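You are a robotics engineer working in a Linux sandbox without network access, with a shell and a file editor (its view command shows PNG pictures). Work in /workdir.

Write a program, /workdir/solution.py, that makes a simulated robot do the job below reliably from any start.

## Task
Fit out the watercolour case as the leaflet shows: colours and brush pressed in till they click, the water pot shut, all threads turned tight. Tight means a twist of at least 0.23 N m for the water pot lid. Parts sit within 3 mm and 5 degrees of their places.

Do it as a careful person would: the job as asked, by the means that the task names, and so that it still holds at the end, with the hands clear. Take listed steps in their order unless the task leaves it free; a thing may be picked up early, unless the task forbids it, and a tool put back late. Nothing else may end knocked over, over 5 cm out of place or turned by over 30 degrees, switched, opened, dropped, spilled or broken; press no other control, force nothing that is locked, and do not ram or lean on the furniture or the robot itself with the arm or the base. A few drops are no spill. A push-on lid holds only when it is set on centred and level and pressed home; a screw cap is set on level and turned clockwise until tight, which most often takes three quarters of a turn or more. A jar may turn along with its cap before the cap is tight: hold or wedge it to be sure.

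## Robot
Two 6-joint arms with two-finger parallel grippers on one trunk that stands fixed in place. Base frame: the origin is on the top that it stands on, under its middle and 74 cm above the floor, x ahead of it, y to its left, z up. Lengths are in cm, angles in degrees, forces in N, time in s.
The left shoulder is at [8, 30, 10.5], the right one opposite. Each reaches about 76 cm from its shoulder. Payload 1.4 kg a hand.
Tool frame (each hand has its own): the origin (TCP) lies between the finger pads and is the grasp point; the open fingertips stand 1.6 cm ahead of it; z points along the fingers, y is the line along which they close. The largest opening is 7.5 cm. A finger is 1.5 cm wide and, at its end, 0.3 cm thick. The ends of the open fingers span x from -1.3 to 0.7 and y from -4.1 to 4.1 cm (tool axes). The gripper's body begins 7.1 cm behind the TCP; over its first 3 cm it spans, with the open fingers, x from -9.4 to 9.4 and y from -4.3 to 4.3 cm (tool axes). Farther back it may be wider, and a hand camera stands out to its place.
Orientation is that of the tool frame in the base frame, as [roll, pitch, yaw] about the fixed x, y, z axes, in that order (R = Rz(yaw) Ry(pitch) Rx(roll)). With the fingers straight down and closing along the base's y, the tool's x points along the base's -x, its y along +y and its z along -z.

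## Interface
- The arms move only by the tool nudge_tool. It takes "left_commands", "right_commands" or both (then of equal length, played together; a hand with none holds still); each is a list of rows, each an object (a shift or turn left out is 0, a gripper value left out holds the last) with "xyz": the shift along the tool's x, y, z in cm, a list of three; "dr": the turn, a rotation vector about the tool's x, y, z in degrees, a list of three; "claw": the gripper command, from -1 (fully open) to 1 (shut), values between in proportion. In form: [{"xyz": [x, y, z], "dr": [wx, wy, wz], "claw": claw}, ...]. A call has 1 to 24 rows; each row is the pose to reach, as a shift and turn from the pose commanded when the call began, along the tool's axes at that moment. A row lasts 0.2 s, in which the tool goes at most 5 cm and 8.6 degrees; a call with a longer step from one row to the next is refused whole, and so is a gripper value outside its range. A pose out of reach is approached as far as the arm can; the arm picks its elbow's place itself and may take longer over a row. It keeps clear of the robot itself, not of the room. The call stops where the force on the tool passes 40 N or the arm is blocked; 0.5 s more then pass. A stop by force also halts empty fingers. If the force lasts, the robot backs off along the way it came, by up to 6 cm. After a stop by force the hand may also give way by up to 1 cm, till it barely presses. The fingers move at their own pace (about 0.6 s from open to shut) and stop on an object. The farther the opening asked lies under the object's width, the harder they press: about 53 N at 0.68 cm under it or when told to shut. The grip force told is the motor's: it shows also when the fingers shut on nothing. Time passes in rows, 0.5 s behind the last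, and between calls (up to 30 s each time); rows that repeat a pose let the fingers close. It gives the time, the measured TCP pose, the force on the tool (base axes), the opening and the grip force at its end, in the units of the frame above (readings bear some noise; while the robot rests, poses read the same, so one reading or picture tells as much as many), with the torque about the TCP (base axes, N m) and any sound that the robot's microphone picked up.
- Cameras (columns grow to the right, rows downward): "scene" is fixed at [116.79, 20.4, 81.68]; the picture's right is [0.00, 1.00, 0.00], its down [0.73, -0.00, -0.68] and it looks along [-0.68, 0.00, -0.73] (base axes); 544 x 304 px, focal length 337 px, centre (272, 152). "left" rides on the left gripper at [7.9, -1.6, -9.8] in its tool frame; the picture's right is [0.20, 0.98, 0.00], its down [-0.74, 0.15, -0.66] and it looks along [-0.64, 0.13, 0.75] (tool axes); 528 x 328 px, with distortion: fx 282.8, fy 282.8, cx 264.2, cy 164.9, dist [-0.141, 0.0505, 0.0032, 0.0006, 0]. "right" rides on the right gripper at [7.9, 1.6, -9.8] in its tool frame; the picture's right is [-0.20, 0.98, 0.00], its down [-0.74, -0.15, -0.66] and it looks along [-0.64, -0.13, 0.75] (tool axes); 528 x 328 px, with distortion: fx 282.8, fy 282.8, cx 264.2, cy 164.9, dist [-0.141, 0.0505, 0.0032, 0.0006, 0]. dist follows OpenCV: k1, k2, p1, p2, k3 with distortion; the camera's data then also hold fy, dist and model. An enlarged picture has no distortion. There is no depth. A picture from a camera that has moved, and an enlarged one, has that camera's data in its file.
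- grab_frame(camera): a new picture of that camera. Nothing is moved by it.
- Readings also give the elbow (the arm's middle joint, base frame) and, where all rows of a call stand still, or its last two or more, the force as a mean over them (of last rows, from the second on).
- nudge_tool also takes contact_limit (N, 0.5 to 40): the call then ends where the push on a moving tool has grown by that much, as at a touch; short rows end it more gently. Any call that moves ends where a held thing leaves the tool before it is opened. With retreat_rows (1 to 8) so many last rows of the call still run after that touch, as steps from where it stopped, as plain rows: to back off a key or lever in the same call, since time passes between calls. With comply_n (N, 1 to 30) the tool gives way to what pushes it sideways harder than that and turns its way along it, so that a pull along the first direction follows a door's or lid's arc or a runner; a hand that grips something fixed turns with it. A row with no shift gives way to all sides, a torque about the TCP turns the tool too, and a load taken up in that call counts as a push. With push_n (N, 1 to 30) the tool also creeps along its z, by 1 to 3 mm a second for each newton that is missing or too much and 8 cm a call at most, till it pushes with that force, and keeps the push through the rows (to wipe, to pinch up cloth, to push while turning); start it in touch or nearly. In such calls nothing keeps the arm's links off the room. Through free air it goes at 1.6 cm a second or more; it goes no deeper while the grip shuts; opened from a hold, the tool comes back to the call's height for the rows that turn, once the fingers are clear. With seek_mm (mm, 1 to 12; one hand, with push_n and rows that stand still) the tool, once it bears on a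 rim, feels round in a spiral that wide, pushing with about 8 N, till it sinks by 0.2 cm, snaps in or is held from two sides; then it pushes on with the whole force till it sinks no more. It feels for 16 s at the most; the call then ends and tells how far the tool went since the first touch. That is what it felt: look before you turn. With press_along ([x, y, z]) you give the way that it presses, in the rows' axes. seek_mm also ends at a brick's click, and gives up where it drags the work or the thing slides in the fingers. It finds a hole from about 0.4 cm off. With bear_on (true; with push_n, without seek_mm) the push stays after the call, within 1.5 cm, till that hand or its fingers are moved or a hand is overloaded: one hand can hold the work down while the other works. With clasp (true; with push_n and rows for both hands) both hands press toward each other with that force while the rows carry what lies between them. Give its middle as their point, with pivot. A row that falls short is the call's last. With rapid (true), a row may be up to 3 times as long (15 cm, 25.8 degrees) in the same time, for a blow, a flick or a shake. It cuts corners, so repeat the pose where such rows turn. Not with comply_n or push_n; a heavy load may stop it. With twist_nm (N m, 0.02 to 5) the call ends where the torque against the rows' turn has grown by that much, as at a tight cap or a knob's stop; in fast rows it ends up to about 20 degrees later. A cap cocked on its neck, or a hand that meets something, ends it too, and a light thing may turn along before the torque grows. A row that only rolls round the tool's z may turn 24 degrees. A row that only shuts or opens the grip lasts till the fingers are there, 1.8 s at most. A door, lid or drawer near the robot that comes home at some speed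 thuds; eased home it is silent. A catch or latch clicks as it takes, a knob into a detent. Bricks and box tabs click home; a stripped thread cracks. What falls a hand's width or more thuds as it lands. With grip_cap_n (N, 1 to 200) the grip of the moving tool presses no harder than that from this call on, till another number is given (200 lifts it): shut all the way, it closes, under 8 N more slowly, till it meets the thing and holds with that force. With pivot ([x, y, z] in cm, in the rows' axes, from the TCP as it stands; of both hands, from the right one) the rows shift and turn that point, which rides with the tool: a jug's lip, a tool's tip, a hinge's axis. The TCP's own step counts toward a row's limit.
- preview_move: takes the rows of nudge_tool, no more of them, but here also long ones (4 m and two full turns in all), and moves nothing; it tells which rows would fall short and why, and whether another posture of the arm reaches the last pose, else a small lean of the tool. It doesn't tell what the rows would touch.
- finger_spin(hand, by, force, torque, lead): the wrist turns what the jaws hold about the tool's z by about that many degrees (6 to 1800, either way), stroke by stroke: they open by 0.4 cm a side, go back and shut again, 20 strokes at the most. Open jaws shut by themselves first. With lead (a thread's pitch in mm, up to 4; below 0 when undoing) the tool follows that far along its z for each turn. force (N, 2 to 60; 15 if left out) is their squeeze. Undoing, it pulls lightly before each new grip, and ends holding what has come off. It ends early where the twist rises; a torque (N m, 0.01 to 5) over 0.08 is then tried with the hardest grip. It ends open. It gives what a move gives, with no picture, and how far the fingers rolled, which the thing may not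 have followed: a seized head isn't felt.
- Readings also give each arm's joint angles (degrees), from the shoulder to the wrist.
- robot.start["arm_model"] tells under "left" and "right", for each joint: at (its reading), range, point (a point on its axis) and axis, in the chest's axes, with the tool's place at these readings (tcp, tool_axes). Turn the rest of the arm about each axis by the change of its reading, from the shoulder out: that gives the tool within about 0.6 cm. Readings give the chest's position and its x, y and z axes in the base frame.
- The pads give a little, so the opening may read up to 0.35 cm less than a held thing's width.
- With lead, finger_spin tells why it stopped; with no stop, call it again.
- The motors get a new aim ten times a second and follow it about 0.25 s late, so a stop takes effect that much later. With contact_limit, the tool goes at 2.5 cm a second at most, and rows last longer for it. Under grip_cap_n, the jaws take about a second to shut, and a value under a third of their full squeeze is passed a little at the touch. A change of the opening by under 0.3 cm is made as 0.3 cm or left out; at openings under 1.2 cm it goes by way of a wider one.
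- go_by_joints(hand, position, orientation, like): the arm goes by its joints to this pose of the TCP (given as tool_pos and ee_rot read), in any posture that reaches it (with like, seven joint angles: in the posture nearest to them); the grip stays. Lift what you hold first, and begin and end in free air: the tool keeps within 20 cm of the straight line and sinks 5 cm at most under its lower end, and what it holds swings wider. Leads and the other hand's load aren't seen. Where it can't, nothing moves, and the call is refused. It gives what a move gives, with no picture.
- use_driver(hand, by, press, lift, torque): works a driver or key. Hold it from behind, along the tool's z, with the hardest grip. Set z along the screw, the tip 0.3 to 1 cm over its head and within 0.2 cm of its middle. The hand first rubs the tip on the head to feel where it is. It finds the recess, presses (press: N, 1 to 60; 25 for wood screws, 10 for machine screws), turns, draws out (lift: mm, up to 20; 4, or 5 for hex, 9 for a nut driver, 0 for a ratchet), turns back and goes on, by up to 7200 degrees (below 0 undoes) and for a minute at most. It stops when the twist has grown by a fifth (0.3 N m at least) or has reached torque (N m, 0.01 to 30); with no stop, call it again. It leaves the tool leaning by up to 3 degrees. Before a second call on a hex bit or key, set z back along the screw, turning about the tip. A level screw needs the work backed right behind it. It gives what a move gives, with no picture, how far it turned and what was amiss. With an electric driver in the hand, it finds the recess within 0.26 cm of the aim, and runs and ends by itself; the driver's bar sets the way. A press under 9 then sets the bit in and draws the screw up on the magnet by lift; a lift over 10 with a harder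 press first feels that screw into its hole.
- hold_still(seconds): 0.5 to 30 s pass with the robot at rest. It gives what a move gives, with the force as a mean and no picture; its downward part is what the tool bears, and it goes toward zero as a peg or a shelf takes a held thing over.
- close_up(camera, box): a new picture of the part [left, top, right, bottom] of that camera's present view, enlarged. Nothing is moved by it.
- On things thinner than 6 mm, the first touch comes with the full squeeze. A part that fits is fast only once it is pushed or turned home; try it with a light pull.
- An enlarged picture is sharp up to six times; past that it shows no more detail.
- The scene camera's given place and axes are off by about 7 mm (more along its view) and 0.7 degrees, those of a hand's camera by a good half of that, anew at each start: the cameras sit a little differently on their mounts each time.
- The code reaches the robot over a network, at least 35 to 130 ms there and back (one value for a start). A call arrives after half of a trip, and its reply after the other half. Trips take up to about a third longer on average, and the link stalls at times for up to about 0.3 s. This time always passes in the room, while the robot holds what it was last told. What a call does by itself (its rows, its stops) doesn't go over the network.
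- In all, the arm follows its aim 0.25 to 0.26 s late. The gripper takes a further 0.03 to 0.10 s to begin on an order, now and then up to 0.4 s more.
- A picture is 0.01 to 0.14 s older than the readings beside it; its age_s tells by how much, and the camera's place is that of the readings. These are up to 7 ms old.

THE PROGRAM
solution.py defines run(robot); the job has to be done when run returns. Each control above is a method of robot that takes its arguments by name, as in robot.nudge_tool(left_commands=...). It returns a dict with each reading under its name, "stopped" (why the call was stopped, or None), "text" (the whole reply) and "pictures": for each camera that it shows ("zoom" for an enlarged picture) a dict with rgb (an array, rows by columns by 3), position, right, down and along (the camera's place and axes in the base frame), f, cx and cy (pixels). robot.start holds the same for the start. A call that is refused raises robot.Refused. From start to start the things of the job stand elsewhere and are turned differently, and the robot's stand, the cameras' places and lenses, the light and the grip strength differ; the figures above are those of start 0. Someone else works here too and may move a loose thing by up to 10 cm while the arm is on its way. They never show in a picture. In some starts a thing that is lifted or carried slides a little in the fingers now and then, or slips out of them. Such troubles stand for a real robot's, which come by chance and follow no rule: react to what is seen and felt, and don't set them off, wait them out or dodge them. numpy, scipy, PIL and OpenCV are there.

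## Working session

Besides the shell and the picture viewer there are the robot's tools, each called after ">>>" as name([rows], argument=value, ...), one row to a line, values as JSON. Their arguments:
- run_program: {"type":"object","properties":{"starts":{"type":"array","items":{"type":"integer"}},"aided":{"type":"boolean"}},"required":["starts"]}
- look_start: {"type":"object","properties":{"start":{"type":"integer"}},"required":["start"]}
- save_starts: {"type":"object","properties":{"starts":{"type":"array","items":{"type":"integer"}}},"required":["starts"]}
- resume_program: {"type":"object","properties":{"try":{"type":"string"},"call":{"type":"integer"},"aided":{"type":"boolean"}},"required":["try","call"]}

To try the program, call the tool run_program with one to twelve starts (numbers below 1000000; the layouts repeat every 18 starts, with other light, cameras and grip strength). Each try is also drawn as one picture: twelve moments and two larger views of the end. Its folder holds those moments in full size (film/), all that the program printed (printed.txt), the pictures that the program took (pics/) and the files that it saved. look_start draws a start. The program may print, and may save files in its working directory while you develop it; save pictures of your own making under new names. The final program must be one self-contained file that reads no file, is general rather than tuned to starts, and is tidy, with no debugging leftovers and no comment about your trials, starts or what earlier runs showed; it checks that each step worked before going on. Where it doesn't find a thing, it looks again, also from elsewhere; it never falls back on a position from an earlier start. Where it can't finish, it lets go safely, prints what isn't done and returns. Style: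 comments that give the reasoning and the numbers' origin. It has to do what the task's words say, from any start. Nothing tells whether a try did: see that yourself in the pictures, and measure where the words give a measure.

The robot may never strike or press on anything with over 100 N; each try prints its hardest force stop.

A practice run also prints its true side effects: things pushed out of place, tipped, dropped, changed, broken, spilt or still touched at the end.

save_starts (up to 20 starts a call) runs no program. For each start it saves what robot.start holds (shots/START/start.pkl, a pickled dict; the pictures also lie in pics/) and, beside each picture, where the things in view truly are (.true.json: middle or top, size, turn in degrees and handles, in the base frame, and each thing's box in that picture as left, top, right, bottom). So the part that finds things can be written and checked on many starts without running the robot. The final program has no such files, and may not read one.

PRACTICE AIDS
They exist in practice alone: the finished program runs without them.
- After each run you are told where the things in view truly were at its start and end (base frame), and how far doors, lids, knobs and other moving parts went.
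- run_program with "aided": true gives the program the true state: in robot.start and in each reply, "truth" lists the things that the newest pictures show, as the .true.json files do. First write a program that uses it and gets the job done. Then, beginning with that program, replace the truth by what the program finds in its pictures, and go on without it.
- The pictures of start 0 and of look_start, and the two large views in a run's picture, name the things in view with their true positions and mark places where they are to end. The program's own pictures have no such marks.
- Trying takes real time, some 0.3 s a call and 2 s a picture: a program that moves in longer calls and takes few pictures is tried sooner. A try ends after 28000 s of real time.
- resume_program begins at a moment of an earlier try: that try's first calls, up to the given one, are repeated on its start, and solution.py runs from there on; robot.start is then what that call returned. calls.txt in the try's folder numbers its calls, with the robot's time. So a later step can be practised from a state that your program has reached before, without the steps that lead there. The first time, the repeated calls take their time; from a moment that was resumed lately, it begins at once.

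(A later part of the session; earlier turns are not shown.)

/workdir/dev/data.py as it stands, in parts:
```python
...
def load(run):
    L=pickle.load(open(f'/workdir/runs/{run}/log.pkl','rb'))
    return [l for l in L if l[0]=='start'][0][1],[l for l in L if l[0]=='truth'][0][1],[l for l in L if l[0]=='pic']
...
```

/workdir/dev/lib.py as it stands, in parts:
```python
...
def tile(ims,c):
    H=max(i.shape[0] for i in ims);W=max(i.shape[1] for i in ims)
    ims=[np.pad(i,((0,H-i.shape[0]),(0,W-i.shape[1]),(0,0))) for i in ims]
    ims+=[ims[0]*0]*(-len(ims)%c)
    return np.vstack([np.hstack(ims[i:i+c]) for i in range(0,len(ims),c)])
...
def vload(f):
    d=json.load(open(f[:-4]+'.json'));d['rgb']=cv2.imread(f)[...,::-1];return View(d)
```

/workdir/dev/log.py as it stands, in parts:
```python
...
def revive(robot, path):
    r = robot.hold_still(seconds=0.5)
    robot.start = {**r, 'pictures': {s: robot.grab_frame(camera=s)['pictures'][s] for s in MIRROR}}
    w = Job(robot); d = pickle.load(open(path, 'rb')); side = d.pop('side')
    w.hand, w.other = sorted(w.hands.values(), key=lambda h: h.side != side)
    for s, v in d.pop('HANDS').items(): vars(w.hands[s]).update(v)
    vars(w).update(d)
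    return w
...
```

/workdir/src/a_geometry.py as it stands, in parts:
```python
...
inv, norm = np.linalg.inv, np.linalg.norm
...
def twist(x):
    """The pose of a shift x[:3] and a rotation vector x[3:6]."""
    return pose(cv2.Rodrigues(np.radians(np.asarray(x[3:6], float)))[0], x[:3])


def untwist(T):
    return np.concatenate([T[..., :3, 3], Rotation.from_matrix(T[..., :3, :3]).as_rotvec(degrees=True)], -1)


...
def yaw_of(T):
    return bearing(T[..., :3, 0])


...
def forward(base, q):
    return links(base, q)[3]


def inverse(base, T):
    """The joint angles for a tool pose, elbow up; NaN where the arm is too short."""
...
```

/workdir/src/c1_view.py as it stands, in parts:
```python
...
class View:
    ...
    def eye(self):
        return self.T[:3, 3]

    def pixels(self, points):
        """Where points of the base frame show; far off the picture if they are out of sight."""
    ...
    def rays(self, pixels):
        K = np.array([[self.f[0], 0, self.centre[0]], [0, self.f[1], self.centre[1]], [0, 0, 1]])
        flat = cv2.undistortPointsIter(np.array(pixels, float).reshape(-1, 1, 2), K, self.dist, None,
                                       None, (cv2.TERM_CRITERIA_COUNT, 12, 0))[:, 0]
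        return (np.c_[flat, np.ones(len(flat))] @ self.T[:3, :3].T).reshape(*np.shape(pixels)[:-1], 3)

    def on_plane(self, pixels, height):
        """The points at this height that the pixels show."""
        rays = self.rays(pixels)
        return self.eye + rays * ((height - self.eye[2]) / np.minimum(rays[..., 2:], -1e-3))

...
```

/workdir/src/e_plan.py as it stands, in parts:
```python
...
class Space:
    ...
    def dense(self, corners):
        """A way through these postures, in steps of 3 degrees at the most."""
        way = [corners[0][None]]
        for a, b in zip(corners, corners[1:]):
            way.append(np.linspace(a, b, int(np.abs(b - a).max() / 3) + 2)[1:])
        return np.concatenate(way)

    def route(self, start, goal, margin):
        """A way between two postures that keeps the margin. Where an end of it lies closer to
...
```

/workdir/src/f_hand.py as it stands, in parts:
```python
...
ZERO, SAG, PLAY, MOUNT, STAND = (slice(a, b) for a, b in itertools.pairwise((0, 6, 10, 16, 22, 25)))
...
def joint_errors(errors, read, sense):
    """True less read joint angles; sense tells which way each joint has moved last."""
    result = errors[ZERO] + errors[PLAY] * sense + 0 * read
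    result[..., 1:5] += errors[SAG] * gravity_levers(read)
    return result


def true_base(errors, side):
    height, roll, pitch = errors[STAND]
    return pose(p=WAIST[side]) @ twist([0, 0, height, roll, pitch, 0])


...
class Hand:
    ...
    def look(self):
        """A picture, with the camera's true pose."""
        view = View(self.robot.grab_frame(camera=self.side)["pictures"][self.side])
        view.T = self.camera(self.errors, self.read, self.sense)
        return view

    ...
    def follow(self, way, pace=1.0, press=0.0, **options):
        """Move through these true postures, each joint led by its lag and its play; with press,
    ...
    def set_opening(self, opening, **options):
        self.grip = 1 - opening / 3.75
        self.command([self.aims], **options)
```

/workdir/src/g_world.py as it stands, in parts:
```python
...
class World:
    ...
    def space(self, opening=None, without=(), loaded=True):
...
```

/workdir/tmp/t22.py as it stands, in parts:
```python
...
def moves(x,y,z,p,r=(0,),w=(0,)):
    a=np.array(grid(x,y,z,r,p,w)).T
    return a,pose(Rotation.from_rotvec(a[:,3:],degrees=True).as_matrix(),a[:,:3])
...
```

View /workdir/tmp/a.png

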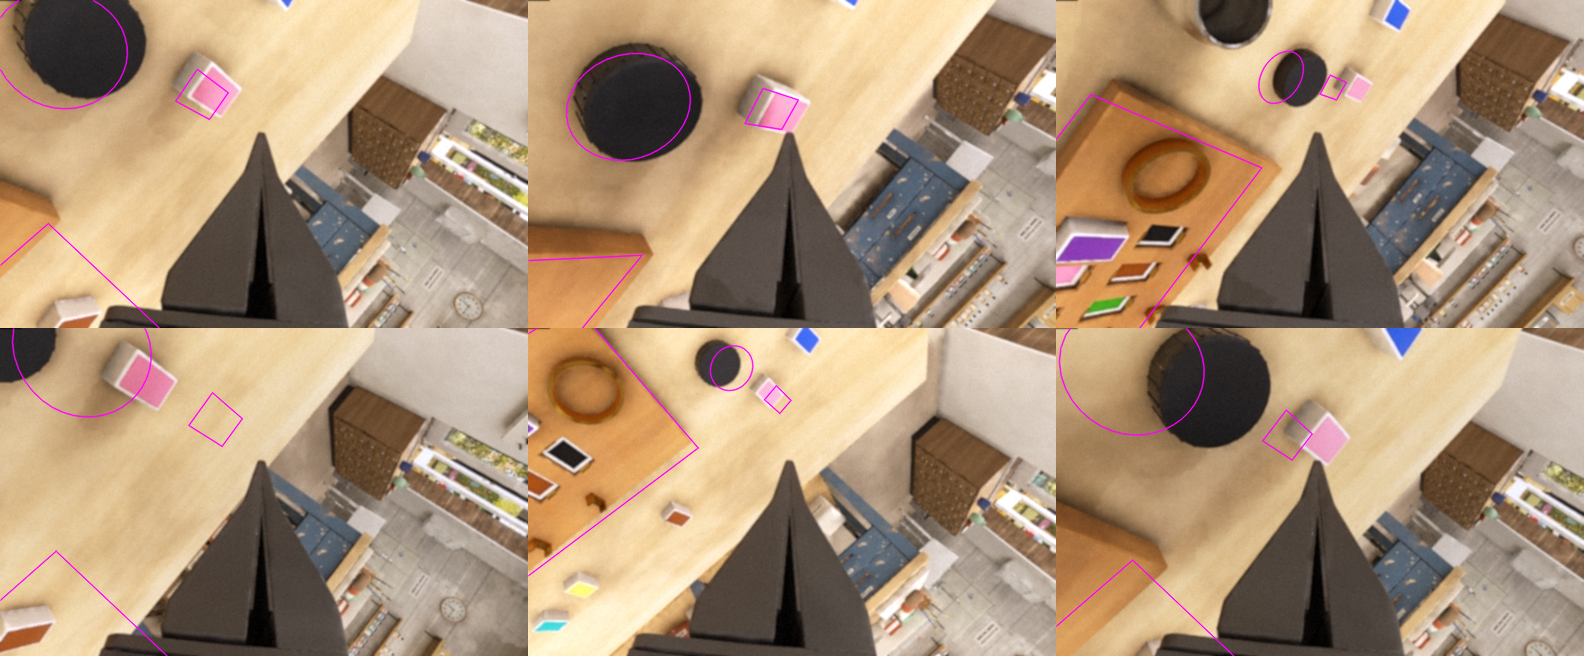

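```bash
cd /workdir && cat > tmp/d3.py <<'E'
from dev.lib import *
M=pickle.load(open('runs/027_start41/moves.pkl','rb'))
L=[l for l in pickle.load(open('runs/027_start41/log.pkl','rb')) if l[0]=='pic']
st=pickle.load(open('runs/027_start41/state_0032.pkl','rb')); e=st['HANDS']['left']['errors']; base=true_base(e,'left')
for m in M:
    if m['t']<112 and (m['t']<30 or m['t']>72): print('%.1f'%m['t'],m['side'][0],m['by'],m['read'],'miss',m['miss'])
for k in range(12,22): print(k,L[k][9],inverse(base,L[k][2]))
E
./py tmp/d3.py; ls runs/027_start41/pics | head -30 | tr '\n' ' '
```

```text
4.6 r travel [ -0.07 -20.74 107.8   79.44   0.38  -0.07] miss [-0.07  0.63 -0.05  0.38 -0.24 -0.03]
7.1 l travel [ -5.68  12.97  88.85  64.67  -7.46 -28.39] miss [ 0.17 -0.16 -0.46  0.31 -0.03 -0.33]
9.8 l travel [ 14.43  -1.45 120.94  37.91  15.64 -63.41] miss [-0.22 -0.16  0.33 -0.4   0.11 -0.11]
11.8 l travel [  3.92 -37.16 142.71  33.31   3.33 -91.96] miss [-0.36  0.85 -0.16  0.22 -0.52 -0.27]
15.1 l travel [ 17.87  28.14  73.49  86.22  19.62 -86.53] miss [-0.    0.21 -0.72  0.77  0.12  0.11]
22.8 l travel [-16.65  -2.6  123.68  37.28 -14.97  56.25] miss [-0.06  0.3  -0.22  0.21 -0.24  0.2 ]
25.4 l travel [  7.62 -19.85 124.57  53.15  10.76 103.75] miss [ 0.08  0.55 -0.79  0.02  0.24  0.5 ]
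28.3 l travel [ 2.31 27.07 77.4  84.76 14.34 97.01] miss [ 0.02 -0.07 -0.4   0.07 -0.22  0.23]
72.6 l move [  6.64  36.83  66.39  67.06 -11.76 -38.46] miss [ 0.   -0.    0.49 -0.42  0.    0.  ]
75.6 l travel [-4.9 57.4 34.  64.3 10.1 13.6] miss [ 0.26  0.09  1.5  -0.31  0.15  0.07]
79.7 l travel [  0.49  28.07  69.64  56.71   9.35 -77.19] miss [ 0.14 -0.05  0.49  1.88  0.32 -0.12]
87.2 l travel [ 2.67 62.58 38.15 39.19 -4.35 80.67] miss [ 0.04  0.37  0.   -0.33  0.02  0.01]
89.3 l travel [ 7.65 50.85 27.28 76.43 -0.85 84.03] miss [-0.15  0.67 -1.18  1.04  0.06 -0.03]
91.5 l travel [ 6.21 61.22 43.72 38.73  8.92 93.97] miss [ 0.01 -0.56 -1.43 -0.97  0.08 -0.08]
93.4 l travel [13.65 31.26 83.39 27.86 13.71 99.15] miss [ 0.03  0.13 -0.89  0.04  0.26  0.06]
97.1 l travel [ 1.81 63.19 38.26 39.75 -4.18 80.53] miss [ 0.47 -0.47  0.32 -0.84 -0.15 -0.19]
99.1 l travel [ 7.4 50.9 24.9 76.3 -0.6 84.4] miss [-0.06  0.23  1.93  0.82 -0.18 -0.39]
103.7 l travel [ 2.35 61.71 40.3  38.91 -4.44 80.13] miss [-0.06  1.   -1.75 -0.26  0.11  0.21]
106.3 l travel [ 7.46 49.82 25.75 75.26 -0.49 84.39] miss [-0.12  1.3   1.11  1.85 -0.29 -0.39]
109.1 l travel [ 2.9 60.2 44.3 37.4 -4.5 80.1] miss [-0.07 -0.16 -0.6  -1.22  0.14  0.2 ]
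111.0 l travel [ 6.3 52.5 28.7 70.3 -1.4 82.6] miss [-0.12  1.42  0.21  1.95 -0.26 -0.11]
12 75.6 [-4.76 57.49 33.46 59.82 10.59 19.87]
13 79.7 [  0.35  28.19  69.14  52.24  10.08 -70.58]
14 87.2 [ 2.54 62.69 37.62 34.77 -3.57 86.95]
15 89.3 [ 7.51 51.05 26.74 71.69 -0.32 90.3 ]
16 91.5 [  6.35  61.33  43.22  34.29   9.42 100.24]
17 93.4 [ 13.51  31.4   82.89  23.43  14.2  105.42]
18 97.1 [ 1.95 63.31 37.73 35.07 -3.4  87.14]
19 99.1 [ 7.26 51.1  24.36 71.58 -0.07 90.67]
20 104.4 [ 2.48 61.68 41.62 33.68 -3.66 86.69]
21 106.3 [ 7.33 50.01 25.2  70.54  0.03 90.67]
000_left.json 000_left.png 000_right.json 000_right.png 000_scene.json 000_scene.png 001_scene.json 001_scene.png 002_zoom.json 002_zoom.png 003_zoom.json 003_zoom.png 004_zoom.json 004_zoom.png 005_zoom.json 005_zoom.png 006_zoom.json 006_zoom.png 007_zoom.json 007_zoom.png 008_zoom.json 008_zoom.png 009_zoom.json 009_zoom.png 010_zoom.json 010_zoom.png 011_zoom.json 011_zoom.png 012_zoom.json 012_zoom.png 
```

```bash
cd /workdir && sed -n '68,130p' runs/027_start41/calls.txt | grep -v close_up | tr '\n' ';'; echo; for f in $(ls runs/027_start41/pics/*left.json | sed -n '14,24p'); do echo $f; python3 -c "
import json,sys; d=json.load(open('$f')); print({k:d[k] for k in d if k in ('age_s','position','along')})"; done
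```

```text
68 72.6 s nudge_tool;69 75.6 s nudge_tool;70 75.6 s preview_move;71 75.7 s grab_frame;72 79.7 s nudge_tool;73 79.7 s grab_frame;74 80.7 s go_by_joints;75 86.0 s nudge_tool;76 87.2 s nudge_tool;77 87.2 s preview_move;78 87.2 s grab_frame;79 89.3 s nudge_tool;80 89.3 s grab_frame;81 91.5 s nudge_tool;82 91.5 s preview_move;83 91.5 s grab_frame;84 93.4 s nudge_tool;85 93.5 s grab_frame;86 93.6 s grab_frame;101 97.1 s nudge_tool;102 97.1 s preview_move;103 97.1 s grab_frame;104 99.1 s nudge_tool;105 99.2 s grab_frame;106 99.4 s grab_frame;121 101.9 s go_by_joints;122 103.7 s nudge_tool;123 104.4 s go_by_joints;124 104.5 s preview_move;125 104.5 s grab_frame;126 106.3 s nudge_tool;127 106.4 s grab_frame;128 107.3 s go_by_joints;129 109.1 s nudge_tool;130 109.1 s preview_move;
runs/027_start41/pics/082_left.json
{'position': [49.53, 26.31, 12.15], 'along': [0.8878, -0.2337, -0.3965], 'age_s': 0.133}
runs/027_start41/pics/085_left.json
{'position': [49.85, 17.03, 25.06], 'along': [0.3736, 0.5281, -0.7626], 'age_s': 0.112}
runs/027_start41/pics/091_left.json
{'position': [61.8, 44.88, 11.52], 'along': [0.7184, -0.5211, -0.4607], 'age_s': 0.122}
runs/027_start41/pics/093_left.json
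{'position': [52.6, 48.42, 24.25], 'along': [0.5863, -0.5411, -0.6029], 'age_s': 0.116}
runs/027_start41/pics/097_left.json
{'position': [63.7, 47.41, 9.28], 'along': [0.5315, -0.707, -0.4667], 'age_s': 0.1}
runs/027_start41/pics/099_left.json
{'position': [53.08, 52.1, 14.93], 'along': [0.5529, -0.7062, -0.4424], 'age_s': 0.129}
runs/027_start41/pics/1002_left.json
{'position': [59.79, 50.42, 10.95], 'along': [0.766, -0.4503, -0.4588], 'age_s': 0.106}
runs/027_start41/pics/1037_left.json
{'position': [38.92, 25.97, 21.42], 'along': [0.2245, 0.5684, -0.7915], 'age_s': 0.1}
runs/027_start41/pics/1039_left.json
{'position': [56.87, 38.89, 20.72], 'along': [-0.0897, 0.6347, -0.7675], 'age_s': 0.124}
runs/027_start41/pics/1052_left.json
{'position': [29.25, 29.37, 11.38], 'along': [0.1831, -0.9309, -0.3161], 'age_s': 0.125}
runs/027_start41/pics/1062_left.json
{'position': [67.52, 33.05, 16.66], 'along': [-0.1613, 0.6447, -0.7472], 'age_s': 0.108}
```

```bash
cd /workdir && cat > dev/e15.py <<'E'
def run(robot):
    print(robot.start['text'])
    ims = []
    for k in range(6):
        r = robot.grab_frame(camera='left'); p = r['pictures']['left']
        print(r.get('t'), r.get('left_joint angles'), p.get('age_s'), p['along'], sorted(r)); ims.append(p['rgb'])
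        time.sleep([0.05, 0.1, 0.1, 0.3, 1, 0][k])
    print(robot.hold_still(seconds=0.5)['left_joint angles'])
    cv2.imwrite('seq.png', np.vstack([np.hstack(ims[:3]), np.hstack(ims[3:])])[..., ::-1])
E
./mk dev/log.py dev/e15.py
```

```text
(no output)
```

>>> resume_program(try="027_start41", call=101)

```text
start 41: the program ran to its end; ended at 100 s after 7 calls; force stops 0; side effects: none; picture: runs/028_start41/film.png
truly, at the start (base frame, cm): watercolour case middle [48.5, 29.7, 1.5], turned 40.0 degrees; water pot middle [58.8, 47.7, 2.2], turned 28.0 degrees; watercolour block middle [51.0, 12.9, 0.8], turned 36.0 degrees; watercolour block middle [18.1, 7.3, 0.8], turned 45.0 degrees; watercolour block middle [20.7, 11.7, 0.8], turned 61.0 degrees; watercolour block middle [71.9, 38.3, 0.8], turned 57.0 degrees; watercolour block middle [25.3, 15.3, 0.8], turned 31.0 degrees; watercolour block middle [74.6, 44.7, 0.8], turned 67.0 degrees; watercolour block middle [46.8, 7.1, 0.8], turned 46.0 degrees; watercolour block middle [37.6, 11.0, 0.8], turned 32.0 degrees; watercolour block middle [62.9, 21.7, 0.8], turned 51.0 degrees; watercolour block middle [40.8, 3.4, 0.8], turned 66.0 degrees; water pot lid middle [65.6, 40.7, 0.7], turned -142.0 degrees; travel brush middle [40.4, 38.6, 1.8], turned 37.0 degrees; brush rest middle [39.8, 38.2, 0.9], turned 37.0 degrees; watercolour leaflet middle [30.6, 54.8, 13.3], turned 35.0 degrees
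truly, at the end (base frame, cm): watercolour case middle [48.5, 29.7, 1.5], turned 40.0 degrees; water pot middle [58.8, 47.7, 2.2], turned 28.0 degrees; watercolour block middle [51.0, 12.9, 0.8], turned 36.0 degrees; watercolour block middle [18.1, 7.3, 0.8], turned 45.0 degrees; watercolour block middle [20.7, 11.7, 0.8], turned 61.0 degrees; watercolour block middle [71.9, 38.3, 0.8], turned 57.0 degrees; watercolour block middle [49.3, 36.1, 1.9], turned 40.0 degrees; watercolour block middle [74.6, 44.7, 0.8], turned 67.0 degrees; watercolour block middle [46.8, 7.1, 0.8], turned 46.0 degrees; watercolour block middle [37.6, 11.0, 0.8], turned 32.0 degrees; watercolour block middle [62.9, 21.7, 0.8], turned 51.0 degrees; watercolour block middle [40.8, 3.4, 0.8], turned 66.0 degrees; water pot lid middle [65.6, 40.7, 0.7], turned -142.0 degrees; travel brush middle [40.4, 38.6, 1.8], turned 37.0 degrees; brush rest middle [39.8, 38.2, 0.9], turned 37.0 degrees; watercolour leaflet middle [30.6, 54.8, 13.3], turned 35.0 degrees
t: 97.1
left_tool_pos: [70.83, 37.61, 4.5]
left_ee_rot: [141.1, 2.7, 101.8]
left_wrist_force: [-4.2, 0.1, -0.9]
left_moment: [-0.01, -0.06, -0.08]
left_gripper_width: 0.0
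left_finger_force: 39.1
left_joint angles: [-1.8, 63.2, 0.0, 38.3, 39.7, 94.2, -80.5]
left_elbow: [31.58, 30.79, 22.41]
right_tool_pos: [24.03, -30.32, 17.79]
right_ee_rot: [-179.2, 13.2, -180.0]
right_wrist_force: [0.5, -0.2, 1.1]
right_moment: [0.03, 0.05, -0.04]
right_gripper_width: 7.5
right_finger_force: 0.1
right_joint angles: [-0.3, -20.9, 0.0, 108.6, 79.1, 90.7, -0.3]
right_elbow: [-1.4, -30.01, 35.21]
left joints allow a turn about the tool's z of: [30.0, -10.0]
chest position: [-0.01, -0.0, 10.51]
chest axes: [[1.0, -0.0001, 0.0], [0.0001, 1.0, 0.0], [0.0, 0.0, 1.0]]
None None 0.12 [ 0.7  -0.53 -0.47] ['pictures', 'stopped', 'taken', 'text']
None None 0.121 [ 0.7  -0.53 -0.47] ['pictures', 'stopped', 'taken', 'text']
None None 0.105 [ 0.71 -0.53 -0.46] ['pictures', 'stopped', 'taken', 'text']
None None 0.112 [ 0.71 -0.53 -0.46] ['pictures', 'stopped', 'taken', 'text']
None None 0.131 [ 0.71 -0.53 -0.46] ['pictures', 'stopped', 'taken', 'text']
None None 0.129 [ 0.71 -0.53 -0.47] ['pictures', 'stopped', 'taken', 'text']
[-1.8, 63.2, 0.0, 37.2, 40.4, 94.5, -80.2]
```

View /workdir/runs/028_start41/seq.png

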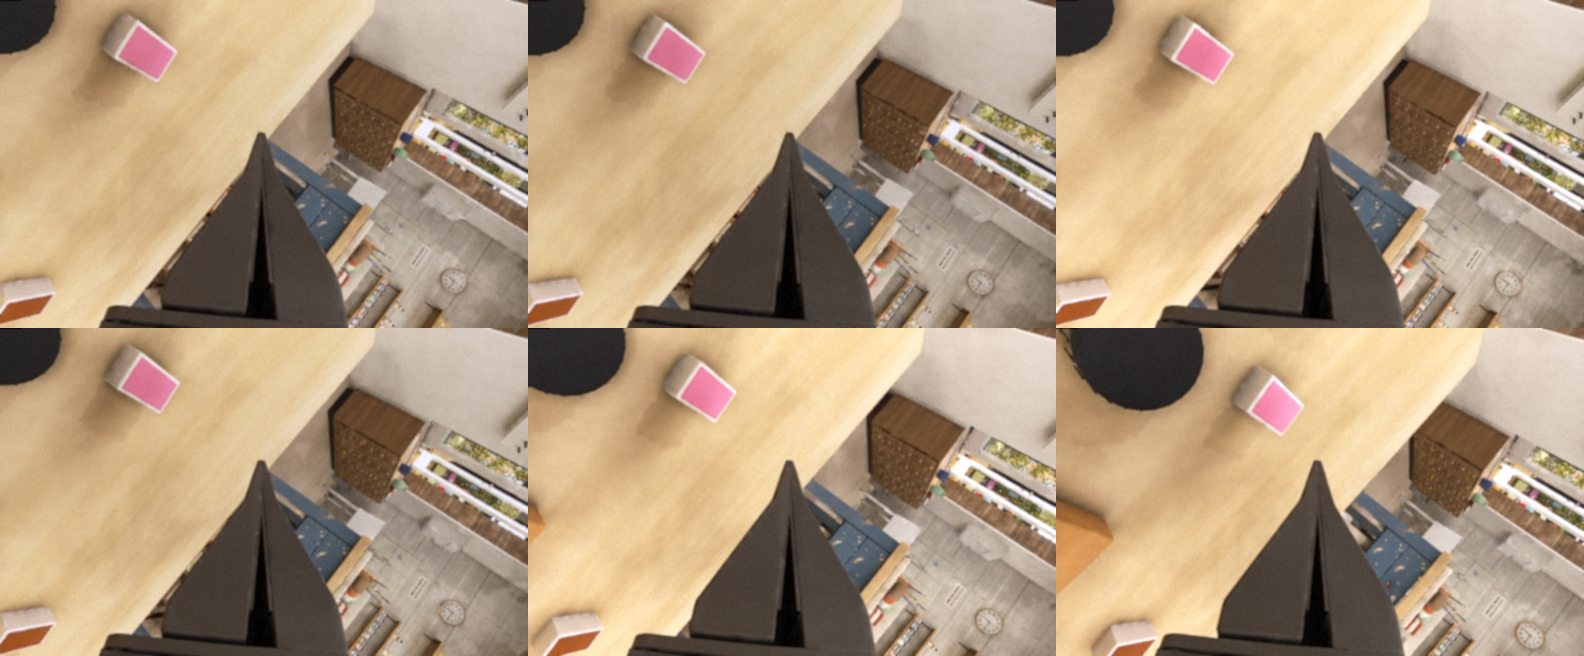

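```bash
cd /workdir && cat > tmp/d4.py <<'E'
from dev.lib import *
st=pickle.load(open('runs/027_start41/state_0032.pkl','rb')); H=st['HANDS']['left']; e=H['errors']; base=true_base(e,'left')
fs=sorted(glob.glob('runs/028_start41/pics/*left.png'))[-6:]; V=[vload(f) for f in fs]; print(fs)
read=np.array([1.8,63.2,37.2,40.4,-4.5,80.2]); q=read+joint_errors(e,read,0)
cam=lambda q: forward(base,q)@H['mount']@twist(e[MOUNT])
V[-1].T=cam(q)
g=[cv2.cvtColor(v.rgb.astype(np.uint8),cv2.COLOR_RGB2GRAY) for v in V]
sift=cv2.SIFT_create(contrastThreshold=0.02); K=[sift.detectAndCompute(x,None) for x in g]
for k in range(5):
    m=cv2.BFMatcher().knnMatch(K[k][1],K[5][1],k=2); m=[a for a,b in m if a.distance<.75*b.distance]
    A=np.array([K[k][0][a.queryIdx].pt for a in m]);B=np.array([K[5][0][a.trainIdx].pt for a in m])
    far=(B[:,0]>345)&(B[:,1]>60)&(norm(A-B,axis=1)>2); P=V[5].eye+V[5].rays(B[far])*200; A=A[far]
    def cen(v):
        r=v.rgb; mk=(r[...,0]>200)&(r[...,1]<r[...,0]-60)&(r[...,2]>r[...,1]+15); mk[150:]=0; return np.argwhere(mk).mean(0)[::-1]
    blk=V[5].on_plane(cen(V[5]),1.6); c=cen(V[k])
    def res(x,w):
        V[k].T=cam(q+x); return np.r_[(V[k].pixels(P)-A).ravel(),5*(V[k].pixels(blk)-c),x*w]
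    r=least_squares(res,np.zeros(6),args=(0.3,),loss='soft_l1'); print(k,far.sum(),r.x,np.median(np.abs(r.fun)), untwist(inv(forward(base,q))@forward(base,q+r.x)))
E
./py tmp/d4.py; for s in 40 42; do ./py - <<E
from dev.lib import *
import glob
st=pickle.load(open(sorted(glob.glob('runs/027_start$s/state_*.pkl'))[1],'rb')); print(st['HANDS'][st['side']]['errors']); print({k:(T[:2,3].round(1),round(yaw_of(T))) for k,T in st['things'].items()})
E
done
```

```text
['runs/028_start41/pics/118_left.png', 'runs/028_start41/pics/119_left.png', 'runs/028_start41/pics/120_left.png', 'runs/028_start41/pics/121_left.png', 'runs/028_start41/pics/122_left.png', 'runs/028_start41/pics/123_left.png']
0 145 [  0.44   1.22 -10.44   4.91   0.99   0.83] 0.5402595683578966 [ 0.19  4.04 -2.72 -4.25 -0.89  0.27]
1 147 [ 0.44  0.82 -9.7   4.51  0.64  0.66] 0.5331716940320916 [ 0.29  4.03 -2.8  -4.32 -0.55  0.09]
2 149 [  0.18   2.3  -11.1    4.28   0.24   0.36] 0.45009029529472855 [ 0.07  3.83 -2.15 -4.48 -0.35 -0.06]
3 145 [ 0.75 -0.32 -8.74  5.04  0.79  0.59] 0.6216356221216586 [ 0.65  4.09 -3.34 -3.97 -0.47 -0.17]
4 147 [ 0.08  1.26 -5.66  1.84  0.18  0.03] 0.46414917048798543 [-0.02  2.08 -0.97 -2.55 -0.28 -0.19]
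[ 0.    0.04 -0.17 -0.04 -0.06 -2.67  0.58  0.25  0.13 -0.4  -0.14 -0.07 -0.   -0.13 -0.12 -0.02 -0.11  0.31  0.79  0.18 -0.04 -0.06 -0.13  0.04 -0.74]
{'case': (array([ 44.4, -45.3]), -49), 'leaflet': (array([ 65.1, -32. ]), -37), 'orange': (array([ 19.5, -12.9]), 134), 'purple': (array([ 35.3, -18.2]), 145), 'brush': (array([ 44.3, -27.4]), -40), 'rest': (array([ 44.3, -27.4]), -40), 'red': (array([ 22. , -16.8]), 161), 'black': (array([ 15.7, -24.5]), 81), 'pink': (array([ 45.7, -63.5]), 130), 'teal': (array([ 14.8, -35.9]), 162), 'blue': (array([ 63.9, -67. ]), 108), 'green': (array([ 31.1, -25.2]), 140), 'lid': (array([ 65.7, -56.3]), 0), 'yellow': (array([ 25.2, -27.9]), 123), 'pot': (array([ 62.4, -46.2]), 0), 'brown': (array([ 42.1, -60.6]), 136)}
[ 0.    0.37 -0.24  1.11  0.21  1.16  0.38  0.34  0.37  0.05 -0.17 -0.04 -0.01 -0.1  -0.14 -0.07 -0.27 -0.29 -1.1   0.26 -0.22 -0.   -0.2   0.22 -0.97]
{'case': (array([ 21.3, -19.9]), -98), 'leaflet': (array([ 42.2, -22.3]), -83), 'rest': (array([ 34. , -25.1]), -90), 'teal': (array([15.3, 10. ]), 120), 'pink': (array([ 18.6, -45.3]), 123), 'orange': (array([24.3, 17.7]), 135), 'purple': (array([35.6,  2.7]), 64), 'brush': (array([ 34. , -25.1]), -90), 'green': (array([22.5,  1.9]), 75), 'yellow': (array([14.9,  3.7]), 62), 'black': (array([8.8, 2.7]), 112), 'red': (array([15.5, -1.9]), 98), 'pot': (array([ 29.6, -40. ]), 0), 'lid': (array([ 32.1, -47.2]), 0), 'blue': (array([  8.9, -51.8]), 96), 'brown': (array([ 19.8, -39. ]), 55)}
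```

```bash
cd /workdir && cat > dev/e15.py <<'E'
def run(robot):
    ims = []
    def shot():
        r = robot.grab_frame(camera='left'); p = r['pictures']['left']; print(r['text'], r['taken'], p['position'], p['along']); ims.append(p['rgb'])
        p = robot.close_up(camera='scene', box=[230, 120, 400, 230])['pictures']['zoom']; ims.append(cv2.resize(p['rgb'], (528, 328)))
    shot()
    for k in range(2):
        r = robot.hold_still(seconds=0.5); print(r['t'], r['left_joint angles'], r['left_tool_pos'], r['left_wrist_force']); shot()
    cv2.imwrite('seq.png', np.vstack([np.hstack(ims[::2]), np.hstack(ims[1::2])])[..., ::-1])
E
./mk dev/log.py dev/e15.py
```

```text
(no output)
```

>>> resume_program(try="027_start41", call=101)

```text
start 41: the program ran to its end; ended at 99 s after 8 calls; force stops 0; side effects: none; picture: runs/029_start41/film.png
truly, at the start (base frame, cm): watercolour case middle [48.5, 29.7, 1.5], turned 40.0 degrees; water pot middle [58.8, 47.7, 2.2], turned 28.0 degrees; watercolour block middle [51.0, 12.9, 0.8], turned 36.0 degrees; watercolour block middle [18.1, 7.3, 0.8], turned 45.0 degrees; watercolour block middle [20.7, 11.7, 0.8], turned 61.0 degrees; watercolour block middle [71.9, 38.3, 0.8], turned 57.0 degrees; watercolour block middle [25.3, 15.3, 0.8], turned 31.0 degrees; watercolour block middle [74.6, 44.7, 0.8], turned 67.0 degrees; watercolour block middle [46.8, 7.1, 0.8], turned 46.0 degrees; watercolour block middle [37.6, 11.0, 0.8], turned 32.0 degrees; watercolour block middle [62.9, 21.7, 0.8], turned 51.0 degrees; watercolour block middle [40.8, 3.4, 0.8], turned 66.0 degrees; water pot lid middle [65.6, 40.7, 0.7], turned -142.0 degrees; travel brush middle [40.4, 38.6, 1.8],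 turned 37.0 degrees; brush rest middle [39.8, 38.2, 0.9], turned 37.0 degrees; watercolour leaflet middle [30.6, 54.8, 13.3], turned 35.0 degrees
truly, at the end (base frame, cm): watercolour case middle [48.5, 29.7, 1.5], turned 40.0 degrees; water pot middle [58.8, 47.7, 2.2], turned 28.0 degrees; watercolour block middle [51.0, 12.9, 0.8], turned 36.0 degrees; watercolour block middle [18.1, 7.3, 0.8], turned 45.0 degrees; watercolour block middle [20.7, 11.7, 0.8], turned 61.0 degrees; watercolour block middle [71.9, 38.3, 0.8], turned 57.0 degrees; watercolour block middle [49.3, 36.1, 1.9], turned 40.0 degrees; watercolour block middle [74.6, 44.7, 0.8], turned 67.0 degrees; watercolour block middle [46.8, 7.1, 0.8], turned 46.0 degrees; watercolour block middle [37.6, 11.0, 0.8], turned 32.0 degrees; watercolour block middle [62.9, 21.7, 0.8], turned 51.0 degrees; watercolour block middle [40.8, 3.4, 0.8], turned 66.0 degrees; water pot lid middle [65.6, 40.7, 0.7], turned -142.0 degrees; travel brush middle [40.4, 38.6, 1.8], turned 37.0 degrees; brush rest middle [39.8, 38.2, 0.9], turned 37.0 degrees; watercolour leaflet middle [30.6, 54.8, 13.3], turned 35.0 degrees
taken  [61.87 44.02 10.82] [ 0.7  -0.53 -0.47]
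98.2 [-1.8, 63.2, 0.0, 37.0, 40.4, 94.5, -80.2] [70.94, 37.7, 5.24] [3.3, -0.1, 1.0]
taken  [61.89 44.02 11.31] [ 0.71 -0.53 -0.47]
99.3 [-1.8, 63.2, 0.0, 37.1, 40.4, 94.5, -80.2] [70.93, 37.68, 5.12] [3.1, 0.3, 1.1]
taken  [61.88 44.02 11.28] [ 0.71 -0.53 -0.47]
```

View /workdir/runs/029_start41/seq.png

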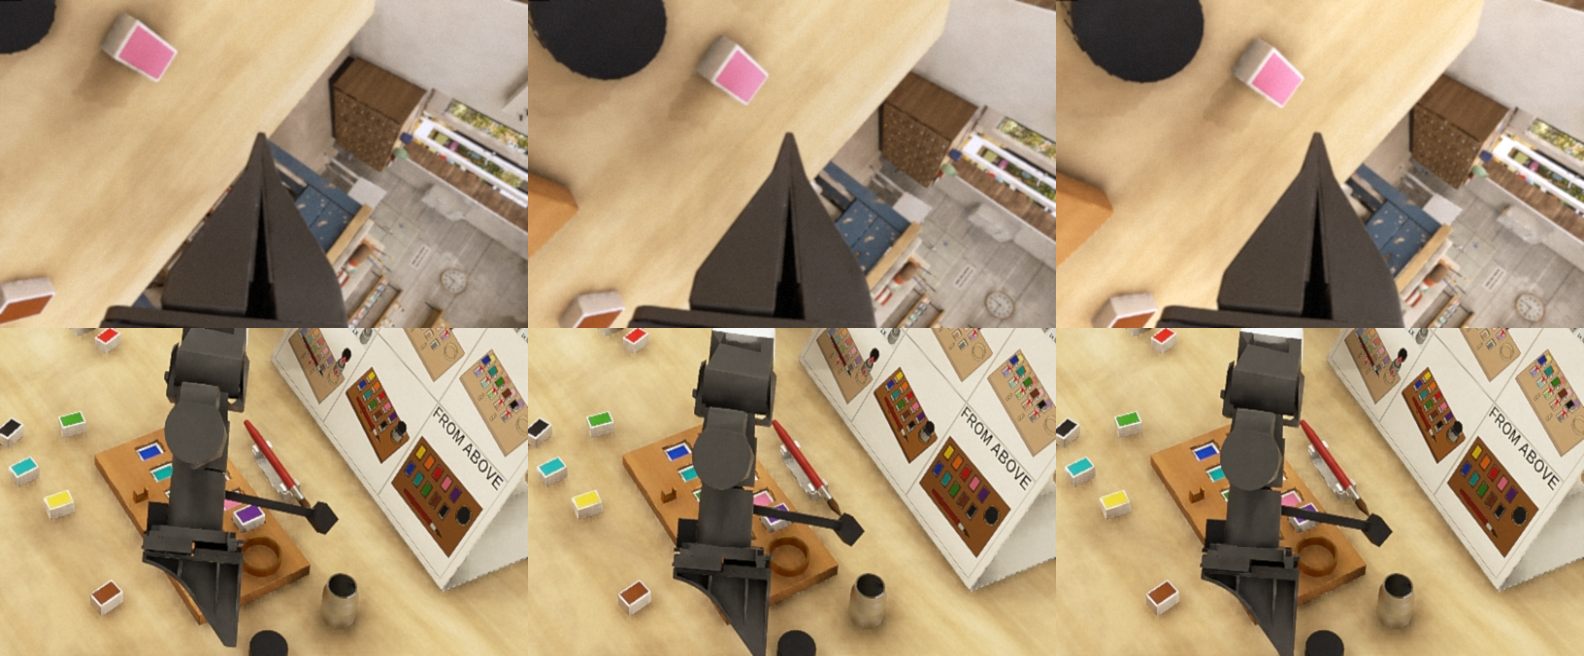

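```bash
cd /workdir && cat > dev/e15.py <<'E'
def run(robot):
    w = revive(robot, '/workdir/runs/027_start41/state_0068.pkl'); h = w.hand; h.grip = 1
    A = np.array([13.51, 31.4, 82.89, 23.43, 14.2, 105.42]); B = np.array([1.95, 63.31, 37.73, 35.07, -3.4, 87.14]); C = np.array([7.26, 51.1, 26.36, 71.58, -0.07, 90.67])
    def check(tag, t0):
        r0 = h.read; t1 = h.reply['t']; a = h.look().rgb; w.robot.hold_still(seconds=0.5); b = h.look().rgb
        fl = cv2.calcOpticalFlowFarneback(*(cv2.cvtColor(x.astype(np.uint8), cv2.COLOR_RGB2GRAY) for x in (a, b)), None, 0.5, 5, 25, 3, 5, 1.2, 0)
        print(tag, 'took %.1f' % (t1 - t0), 'flow %.1f' % np.percentile(norm(fl, axis=2), 85), 'read change', h.read - r0)
    S = w.space()
    for goal in (B, C):
        way = S.route(A, goal, 2.0); print(way[::max(1, len(way) // 8)], len(way))
        for tag, wy, pace in (('route', way, 1), ('straight', S.dense([A, goal]), 1), ('route slow', way, 0.5)):
            h.follow(S.route(h.q, A, 2.0)); check('  back', h.reply['t'])
            t0 = h.reply['t']; h.follow(wy, pace); check(tag, t0)
E
./mk dev/log.py dev/e15.py
```

```text
(no output)
```

>>> resume_program(try="027_start41", call=101)

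```text
start 41: the program ran to its end; ended at 135 s after 52 calls; force stops 0; side effects: none; picture: runs/030_start41/film.png
truly, at the start (base frame, cm): watercolour case middle [48.5, 29.7, 1.5], turned 40.0 degrees; water pot middle [58.8, 47.7, 2.2], turned 28.0 degrees; watercolour block middle [51.0, 12.9, 0.8], turned 36.0 degrees; watercolour block middle [18.1, 7.3, 0.8], turned 45.0 degrees; watercolour block middle [20.7, 11.7, 0.8], turned 61.0 degrees; watercolour block middle [71.9, 38.3, 0.8], turned 57.0 degrees; watercolour block middle [25.3, 15.3, 0.8], turned 31.0 degrees; watercolour block middle [74.6, 44.7, 0.8], turned 67.0 degrees; watercolour block middle [46.8, 7.1, 0.8], turned 46.0 degrees; watercolour block middle [37.6, 11.0, 0.8], turned 32.0 degrees; watercolour block middle [62.9, 21.7, 0.8], turned 51.0 degrees; watercolour block middle [40.8, 3.4, 0.8], turned 66.0 degrees; water pot lid middle [65.6, 40.7, 0.7], turned -142.0 degrees; travel brush middle [40.4, 38.6, 1.8], turned 37.0 degrees; brush rest middle [39.8, 38.2, 0.9], turned 37.0 degrees; watercolour leaflet middle [30.6, 54.8, 13.3], turned 35.0 degrees
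truly, at the end (base frame, cm): watercolour case middle [48.5, 29.7, 1.5], turned 40.0 degrees; water pot middle [58.8, 47.7, 2.2], turned 28.0 degrees; watercolour block middle [51.0, 12.9, 0.8], turned 36.0 degrees; watercolour block middle [18.1, 7.3, 0.8], turned 45.0 degrees; watercolour block middle [20.7, 11.7, 0.8], turned 61.0 degrees; watercolour block middle [71.9, 38.3, 0.8], turned 57.0 degrees; watercolour block middle [49.3, 36.1, 1.9], turned 40.0 degrees; watercolour block middle [74.6, 44.7, 0.8], turned 67.0 degrees; watercolour block middle [46.8, 7.1, 0.8], turned 46.0 degrees; watercolour block middle [37.6, 11.0, 0.8], turned 32.0 degrees; watercolour block middle [62.9, 21.7, 0.8], turned 51.0 degrees; watercolour block middle [40.8, 3.4, 0.8], turned 66.0 degrees; water pot lid middle [65.6, 40.7, 0.7], turned -142.0 degrees; watercolour leaflet middle [30.6, 54.8, 13.3], turned 35.0 degrees
[[ 13.51  31.4   82.89  23.43  14.2  105.42]
 [ 12.06  35.39  77.25  24.88  12.   103.14]
 [ 10.62  39.38  71.6   26.34   9.8  100.85]
 [  9.18  43.37  65.95  27.8    7.6   98.56]
 [  7.73  47.36  60.31  29.25   5.4   96.28]
 [  6.28  51.34  54.66  30.7    3.2   94.  ]
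 [  4.84  55.33  49.02  32.16   1.    91.71]
 [  3.39  59.32  43.38  33.62  -1.2   89.42]
 [  1.95  63.31  37.73  35.07  -3.4   87.14]] 17
  back took 0.0 flow 25.3 read change [-0.   -0.12  1.36 -0.47  0.16  0.21]
route took 1.9 flow 20.2 read change [-0.03 -0.07  1.02 -0.13 -0.15 -0.26]
  back took 0.0 flow 25.2 read change [-0.01 -0.02  0.44 -0.03  0.28  0.2 ]
straight took 1.8 flow 30.9 read change [-0.01  0.06 -0.62  0.6  -0.33 -0.26]
  back took 0.0 flow 26.4 read change [-0.01 -0.02  0.35  0.06  0.28  0.19]
route slow took 2.9 flow 16.4 read change [-0.02  0.09  0.12  0.09 -0.03 -0.12]
[[ 13.51  31.4   82.89  23.43  14.2  105.42]
 [ 12.85  33.47  76.94  28.5   12.7  103.87]
 [ 12.19  35.55  70.99  33.57  11.2  102.31]
 [ 11.54  37.62  65.04  38.64   9.69 100.76]
 [ 10.88  39.69  59.09  43.7    8.19  99.21]
 [ 10.22  41.77  53.14  48.77   6.69  97.66]
 [  9.56  43.84  47.19  53.84   5.19  96.1 ]
 [  8.9   45.92  41.24  58.91   3.69  94.55]
 [  8.25  47.99  35.29  63.98   2.18  93.  ]
 [  7.59  50.06  29.34  69.05   0.68  91.45]] 20
  back took 0.0 flow 25.2 read change [ 0.03  0.03  0.42 -0.06  0.3   0.23]
route took 1.6 flow 9.8 read change [-0.01  1.56  0.43  1.85 -0.36 -0.26]
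  back took 0.0 flow 31.1 read change [ 0.03 -1.69  0.91 -2.52  0.47  0.23]
straight took 1.6 flow 8.0 read change [ 0.   1.7  0.4  2.4 -0.3 -0.2]
  back took 0.0 flow 32.8 read change [ 0.   -1.87  0.99 -2.48  0.23  0.25]
route slow took 2.4 flow 20.0 read change [-0.05  1.87 -0.67  2.02 -0.14 -0.11]
```

```bash
cd /workdir && cat runs/030*/printed.txt
```

```text
[[ 13.51  31.4   82.89  23.43  14.2  105.42]
 [ 12.06  35.39  77.25  24.88  12.   103.14]
 [ 10.62  39.38  71.6   26.34   9.8  100.85]
 [  9.18  43.37  65.95  27.8    7.6   98.56]
 [  7.73  47.36  60.31  29.25   5.4   96.28]
 [  6.28  51.34  54.66  30.7    3.2   94.  ]
 [  4.84  55.33  49.02  32.16   1.    91.71]
 [  3.39  59.32  43.38  33.62  -1.2   89.42]
 [  1.95  63.31  37.73  35.07  -3.4   87.14]] 17
  back took 0.0 flow 25.3 read change [-0.   -0.12  1.36 -0.47  0.16  0.21]
route took 1.9 flow 20.2 read change [-0.03 -0.07  1.02 -0.13 -0.15 -0.26]
  back took 0.0 flow 25.2 read change [-0.01 -0.02  0.44 -0.03  0.28  0.2 ]
straight took 1.8 flow 30.9 read change [-0.01  0.06 -0.62  0.6  -0.33 -0.26]
  back took 0.0 flow 26.4 read change [-0.01 -0.02  0.35  0.06  0.28  0.19]
route slow took 2.9 flow 16.4 read change [-0.02  0.09  0.12  0.09 -0.03 -0.12]
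[[ 13.51  31.4   82.89  23.43  14.2  105.42]
 [ 12.85  33.47  76.94  28.5   12.7  103.87]
 [ 12.19  35.55  70.99  33.57  11.2  102.31]
 [ 11.54  37.62  65.04  38.64   9.69 100.76]
 [ 10.88  39.69  59.09  43.7    8.19  99.21]
 [ 10.22  41.77  53.14  48.77   6.69  97.66]
 [  9.56  43.84  47.19  53.84   5.19  96.1 ]
 [  8.9   45.92  41.24  58.91   3.69  94.55]
 [  8.25  47.99  35.29  63.98   2.18  93.  ]
 [  7.59  50.06  29.34  69.05   0.68  91.45]] 20
  back took 0.0 flow 25.2 read change [ 0.03  0.03  0.42 -0.06  0.3   0.23]
route took 1.6 flow 9.8 read change [-0.01  1.56  0.43  1.85 -0.36 -0.26]
  back took 0.0 flow 31.1 read change [ 0.03 -1.69  0.91 -2.52  0.47  0.23]
straight took 1.6 flow 8.0 read change [ 0.   1.7  0.4  2.4 -0.3 -0.2]
  back took 0.0 flow 32.8 read change [ 0.   -1.87  0.99 -2.48  0.23  0.25]
route slow took 2.4 flow 20.0 read change [-0.05  1.87 -0.67  2.02 -0.14 -0.11]
```

```bash
cd /workdir && cat > tmp/d5.py <<'E'
from dev.lib import *
fs=sorted(glob.glob('runs/030_start41/pics/*left.png'))[-24:]
sift=cv2.SIFT_create(contrastThreshold=0.02)
for a,b in zip(fs[::2],fs[1::2]):
    K=[sift.detectAndCompute(cv2.imread(f,0),None) for f in (a,b)]
    m=cv2.BFMatcher().knnMatch(K[0][1],K[1][1],k=2); m=[x for x,y in m if x.distance<.7*y.distance]
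    d=np.array([np.subtract(K[1][0][x.trainIdx].pt,K[0][0][x.queryIdx].pt) for x in m]); J=[json.load(open(f[:-3]+'json')) for f in (a,b)]
    print(a[-12:],len(m),np.median(d,0),np.subtract(J[1]['position'],J[0]['position']),np.subtract(J[1]['along'],J[0]['along']))
wr(tile([cv2.imread(f)[...,::-1] for f in fs[:2]+fs[8:12]],2))
E
./py tmp/d5.py
```

```text
124_left.png 116 [-18.3  -13.86] [-0.21 -0.04 -0.54] [-0.01 -0.   -0.  ]
128_left.png 135 [30.11 22.53] [-0.21 -0.01 -0.42] [-0.    0.   -0.01]
133_left.png 150 [-18.36 -13.28] [ 0.   -0.01 -0.06] [-0. -0. -0.]
137_left.png 143 [24.03 20.8 ] [-0.12  0.02  0.  ] [ 0.  0. -0.]
142_left.png 151 [-19.44 -13.64] [ 0.01 -0.05 -0.07] [-0. -0.  0.]
146_left.png 193 [11.24  7.99] [-0.1  -0.03 -0.19] [-0.  0. -0.]
151_left.png 165 [-17.11 -13.08] [-0.03 -0.02 -0.11] [-0. -0. -0.]
155_left.png 235 [1.87 5.18] [-0.18  0.01 -1.46] [-0.03  0.   -0.03]
159_left.png 272 [-6.88 -6.06] [ 0.23 -0.01  1.16] [0.02 0.   0.02]
164_left.png 236 [1.54 4.09] [-0.25 -0.06 -1.53] [-0.04 -0.   -0.03]
168_left.png 235 [-7.71 -5.91] [0.19 0.01 1.34] [0.02 0.   0.02]
173_left.png 198 [12.79 10.59] [-0.07 -0.02 -1.27] [-0.03 -0.   -0.03]
```

View /workdir/tmp/a.png

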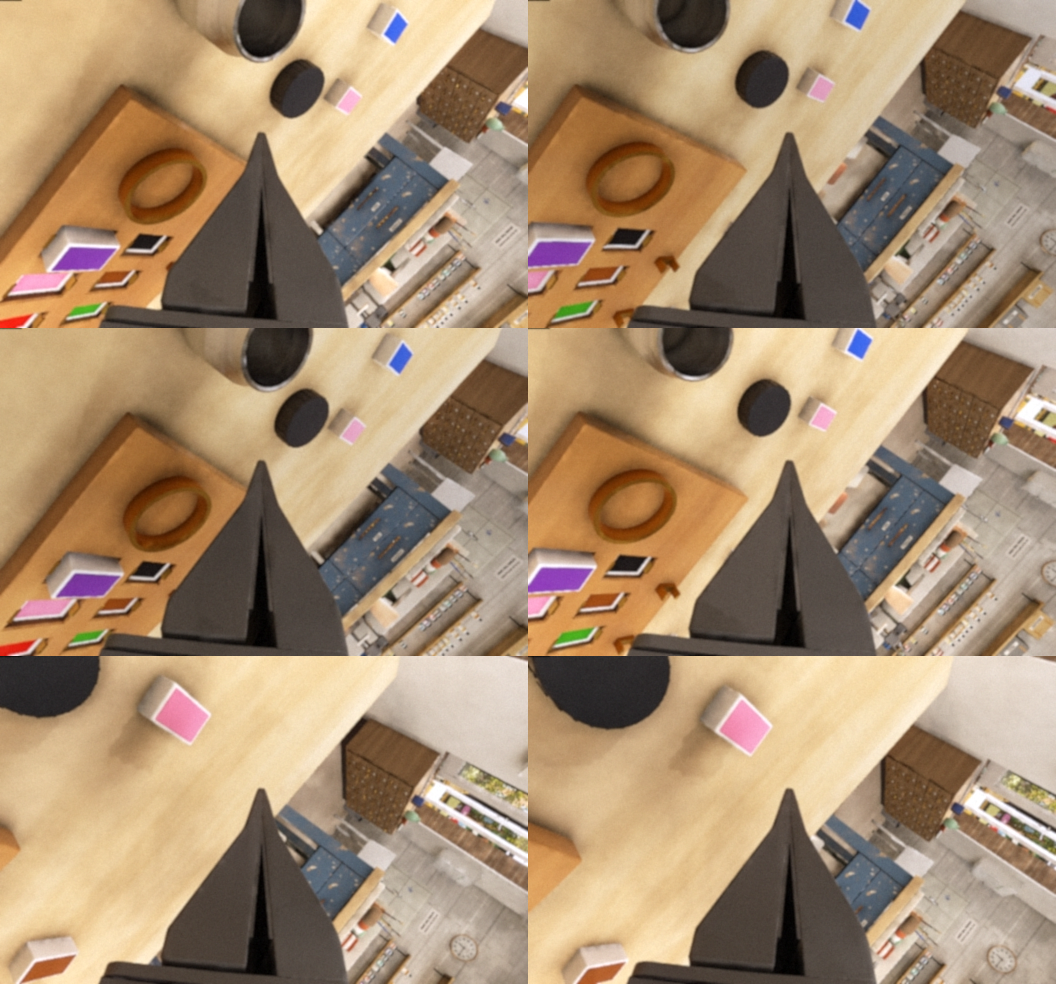

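```bash
cd /workdir && cat > dev/e15.py <<'E'
def run(robot):
    w = revive(robot, '/workdir/runs/027_start41/state_0068.pkl'); h = w.hand
    A = np.array([13.51, 31.4, 82.89, 23.43, 14.2, 105.42]); B = np.array([1.95, 63.31, 37.73, 35.07, -3.4, 87.14])
    sift = cv2.SIFT_create(contrastThreshold=0.02)
    def shift(a, b):
        K = [sift.detectAndCompute(cv2.cvtColor(x.astype(np.uint8), cv2.COLOR_RGB2GRAY), None) for x in (a, b)]
        m = [x for x, y in cv2.BFMatcher().knnMatch(K[0][1], K[1][1], k=2) if x.distance < .7 * y.distance]
        return np.median([np.subtract(K[1][0][x.trainIdx].pt, K[0][0][x.queryIdx].pt) for x in m], 0)
    def check(tag):
        r0 = h.read; a = h.look().rgb; w.robot.hold_still(seconds=0.5); b = h.look().rgb
        print(tag, h.opening, shift(a, b), 'read change', h.read - r0)
    S = w.space(); up = np.array([0, -12, 0, 0, 0, 0])
    for opening in (4.0, 0.5, 0):
        h.set_opening(opening)
        for goal in (A + up, B + up):
            h.follow(S.dense([h.q, goal])); check('op')
    h.set_opening(4)
    for j in range(6):
        h.follow(S.dense([h.q, A + up])); w.robot.hold_still(seconds=0.5)
        h.follow(S.dense([h.q, A + up + np.eye(6)[j] * [-30, -30, -30, 30, -30, -30][j]])); check(j)
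E
./mk dev/log.py dev/e15.py
```

```text
(no output)
```

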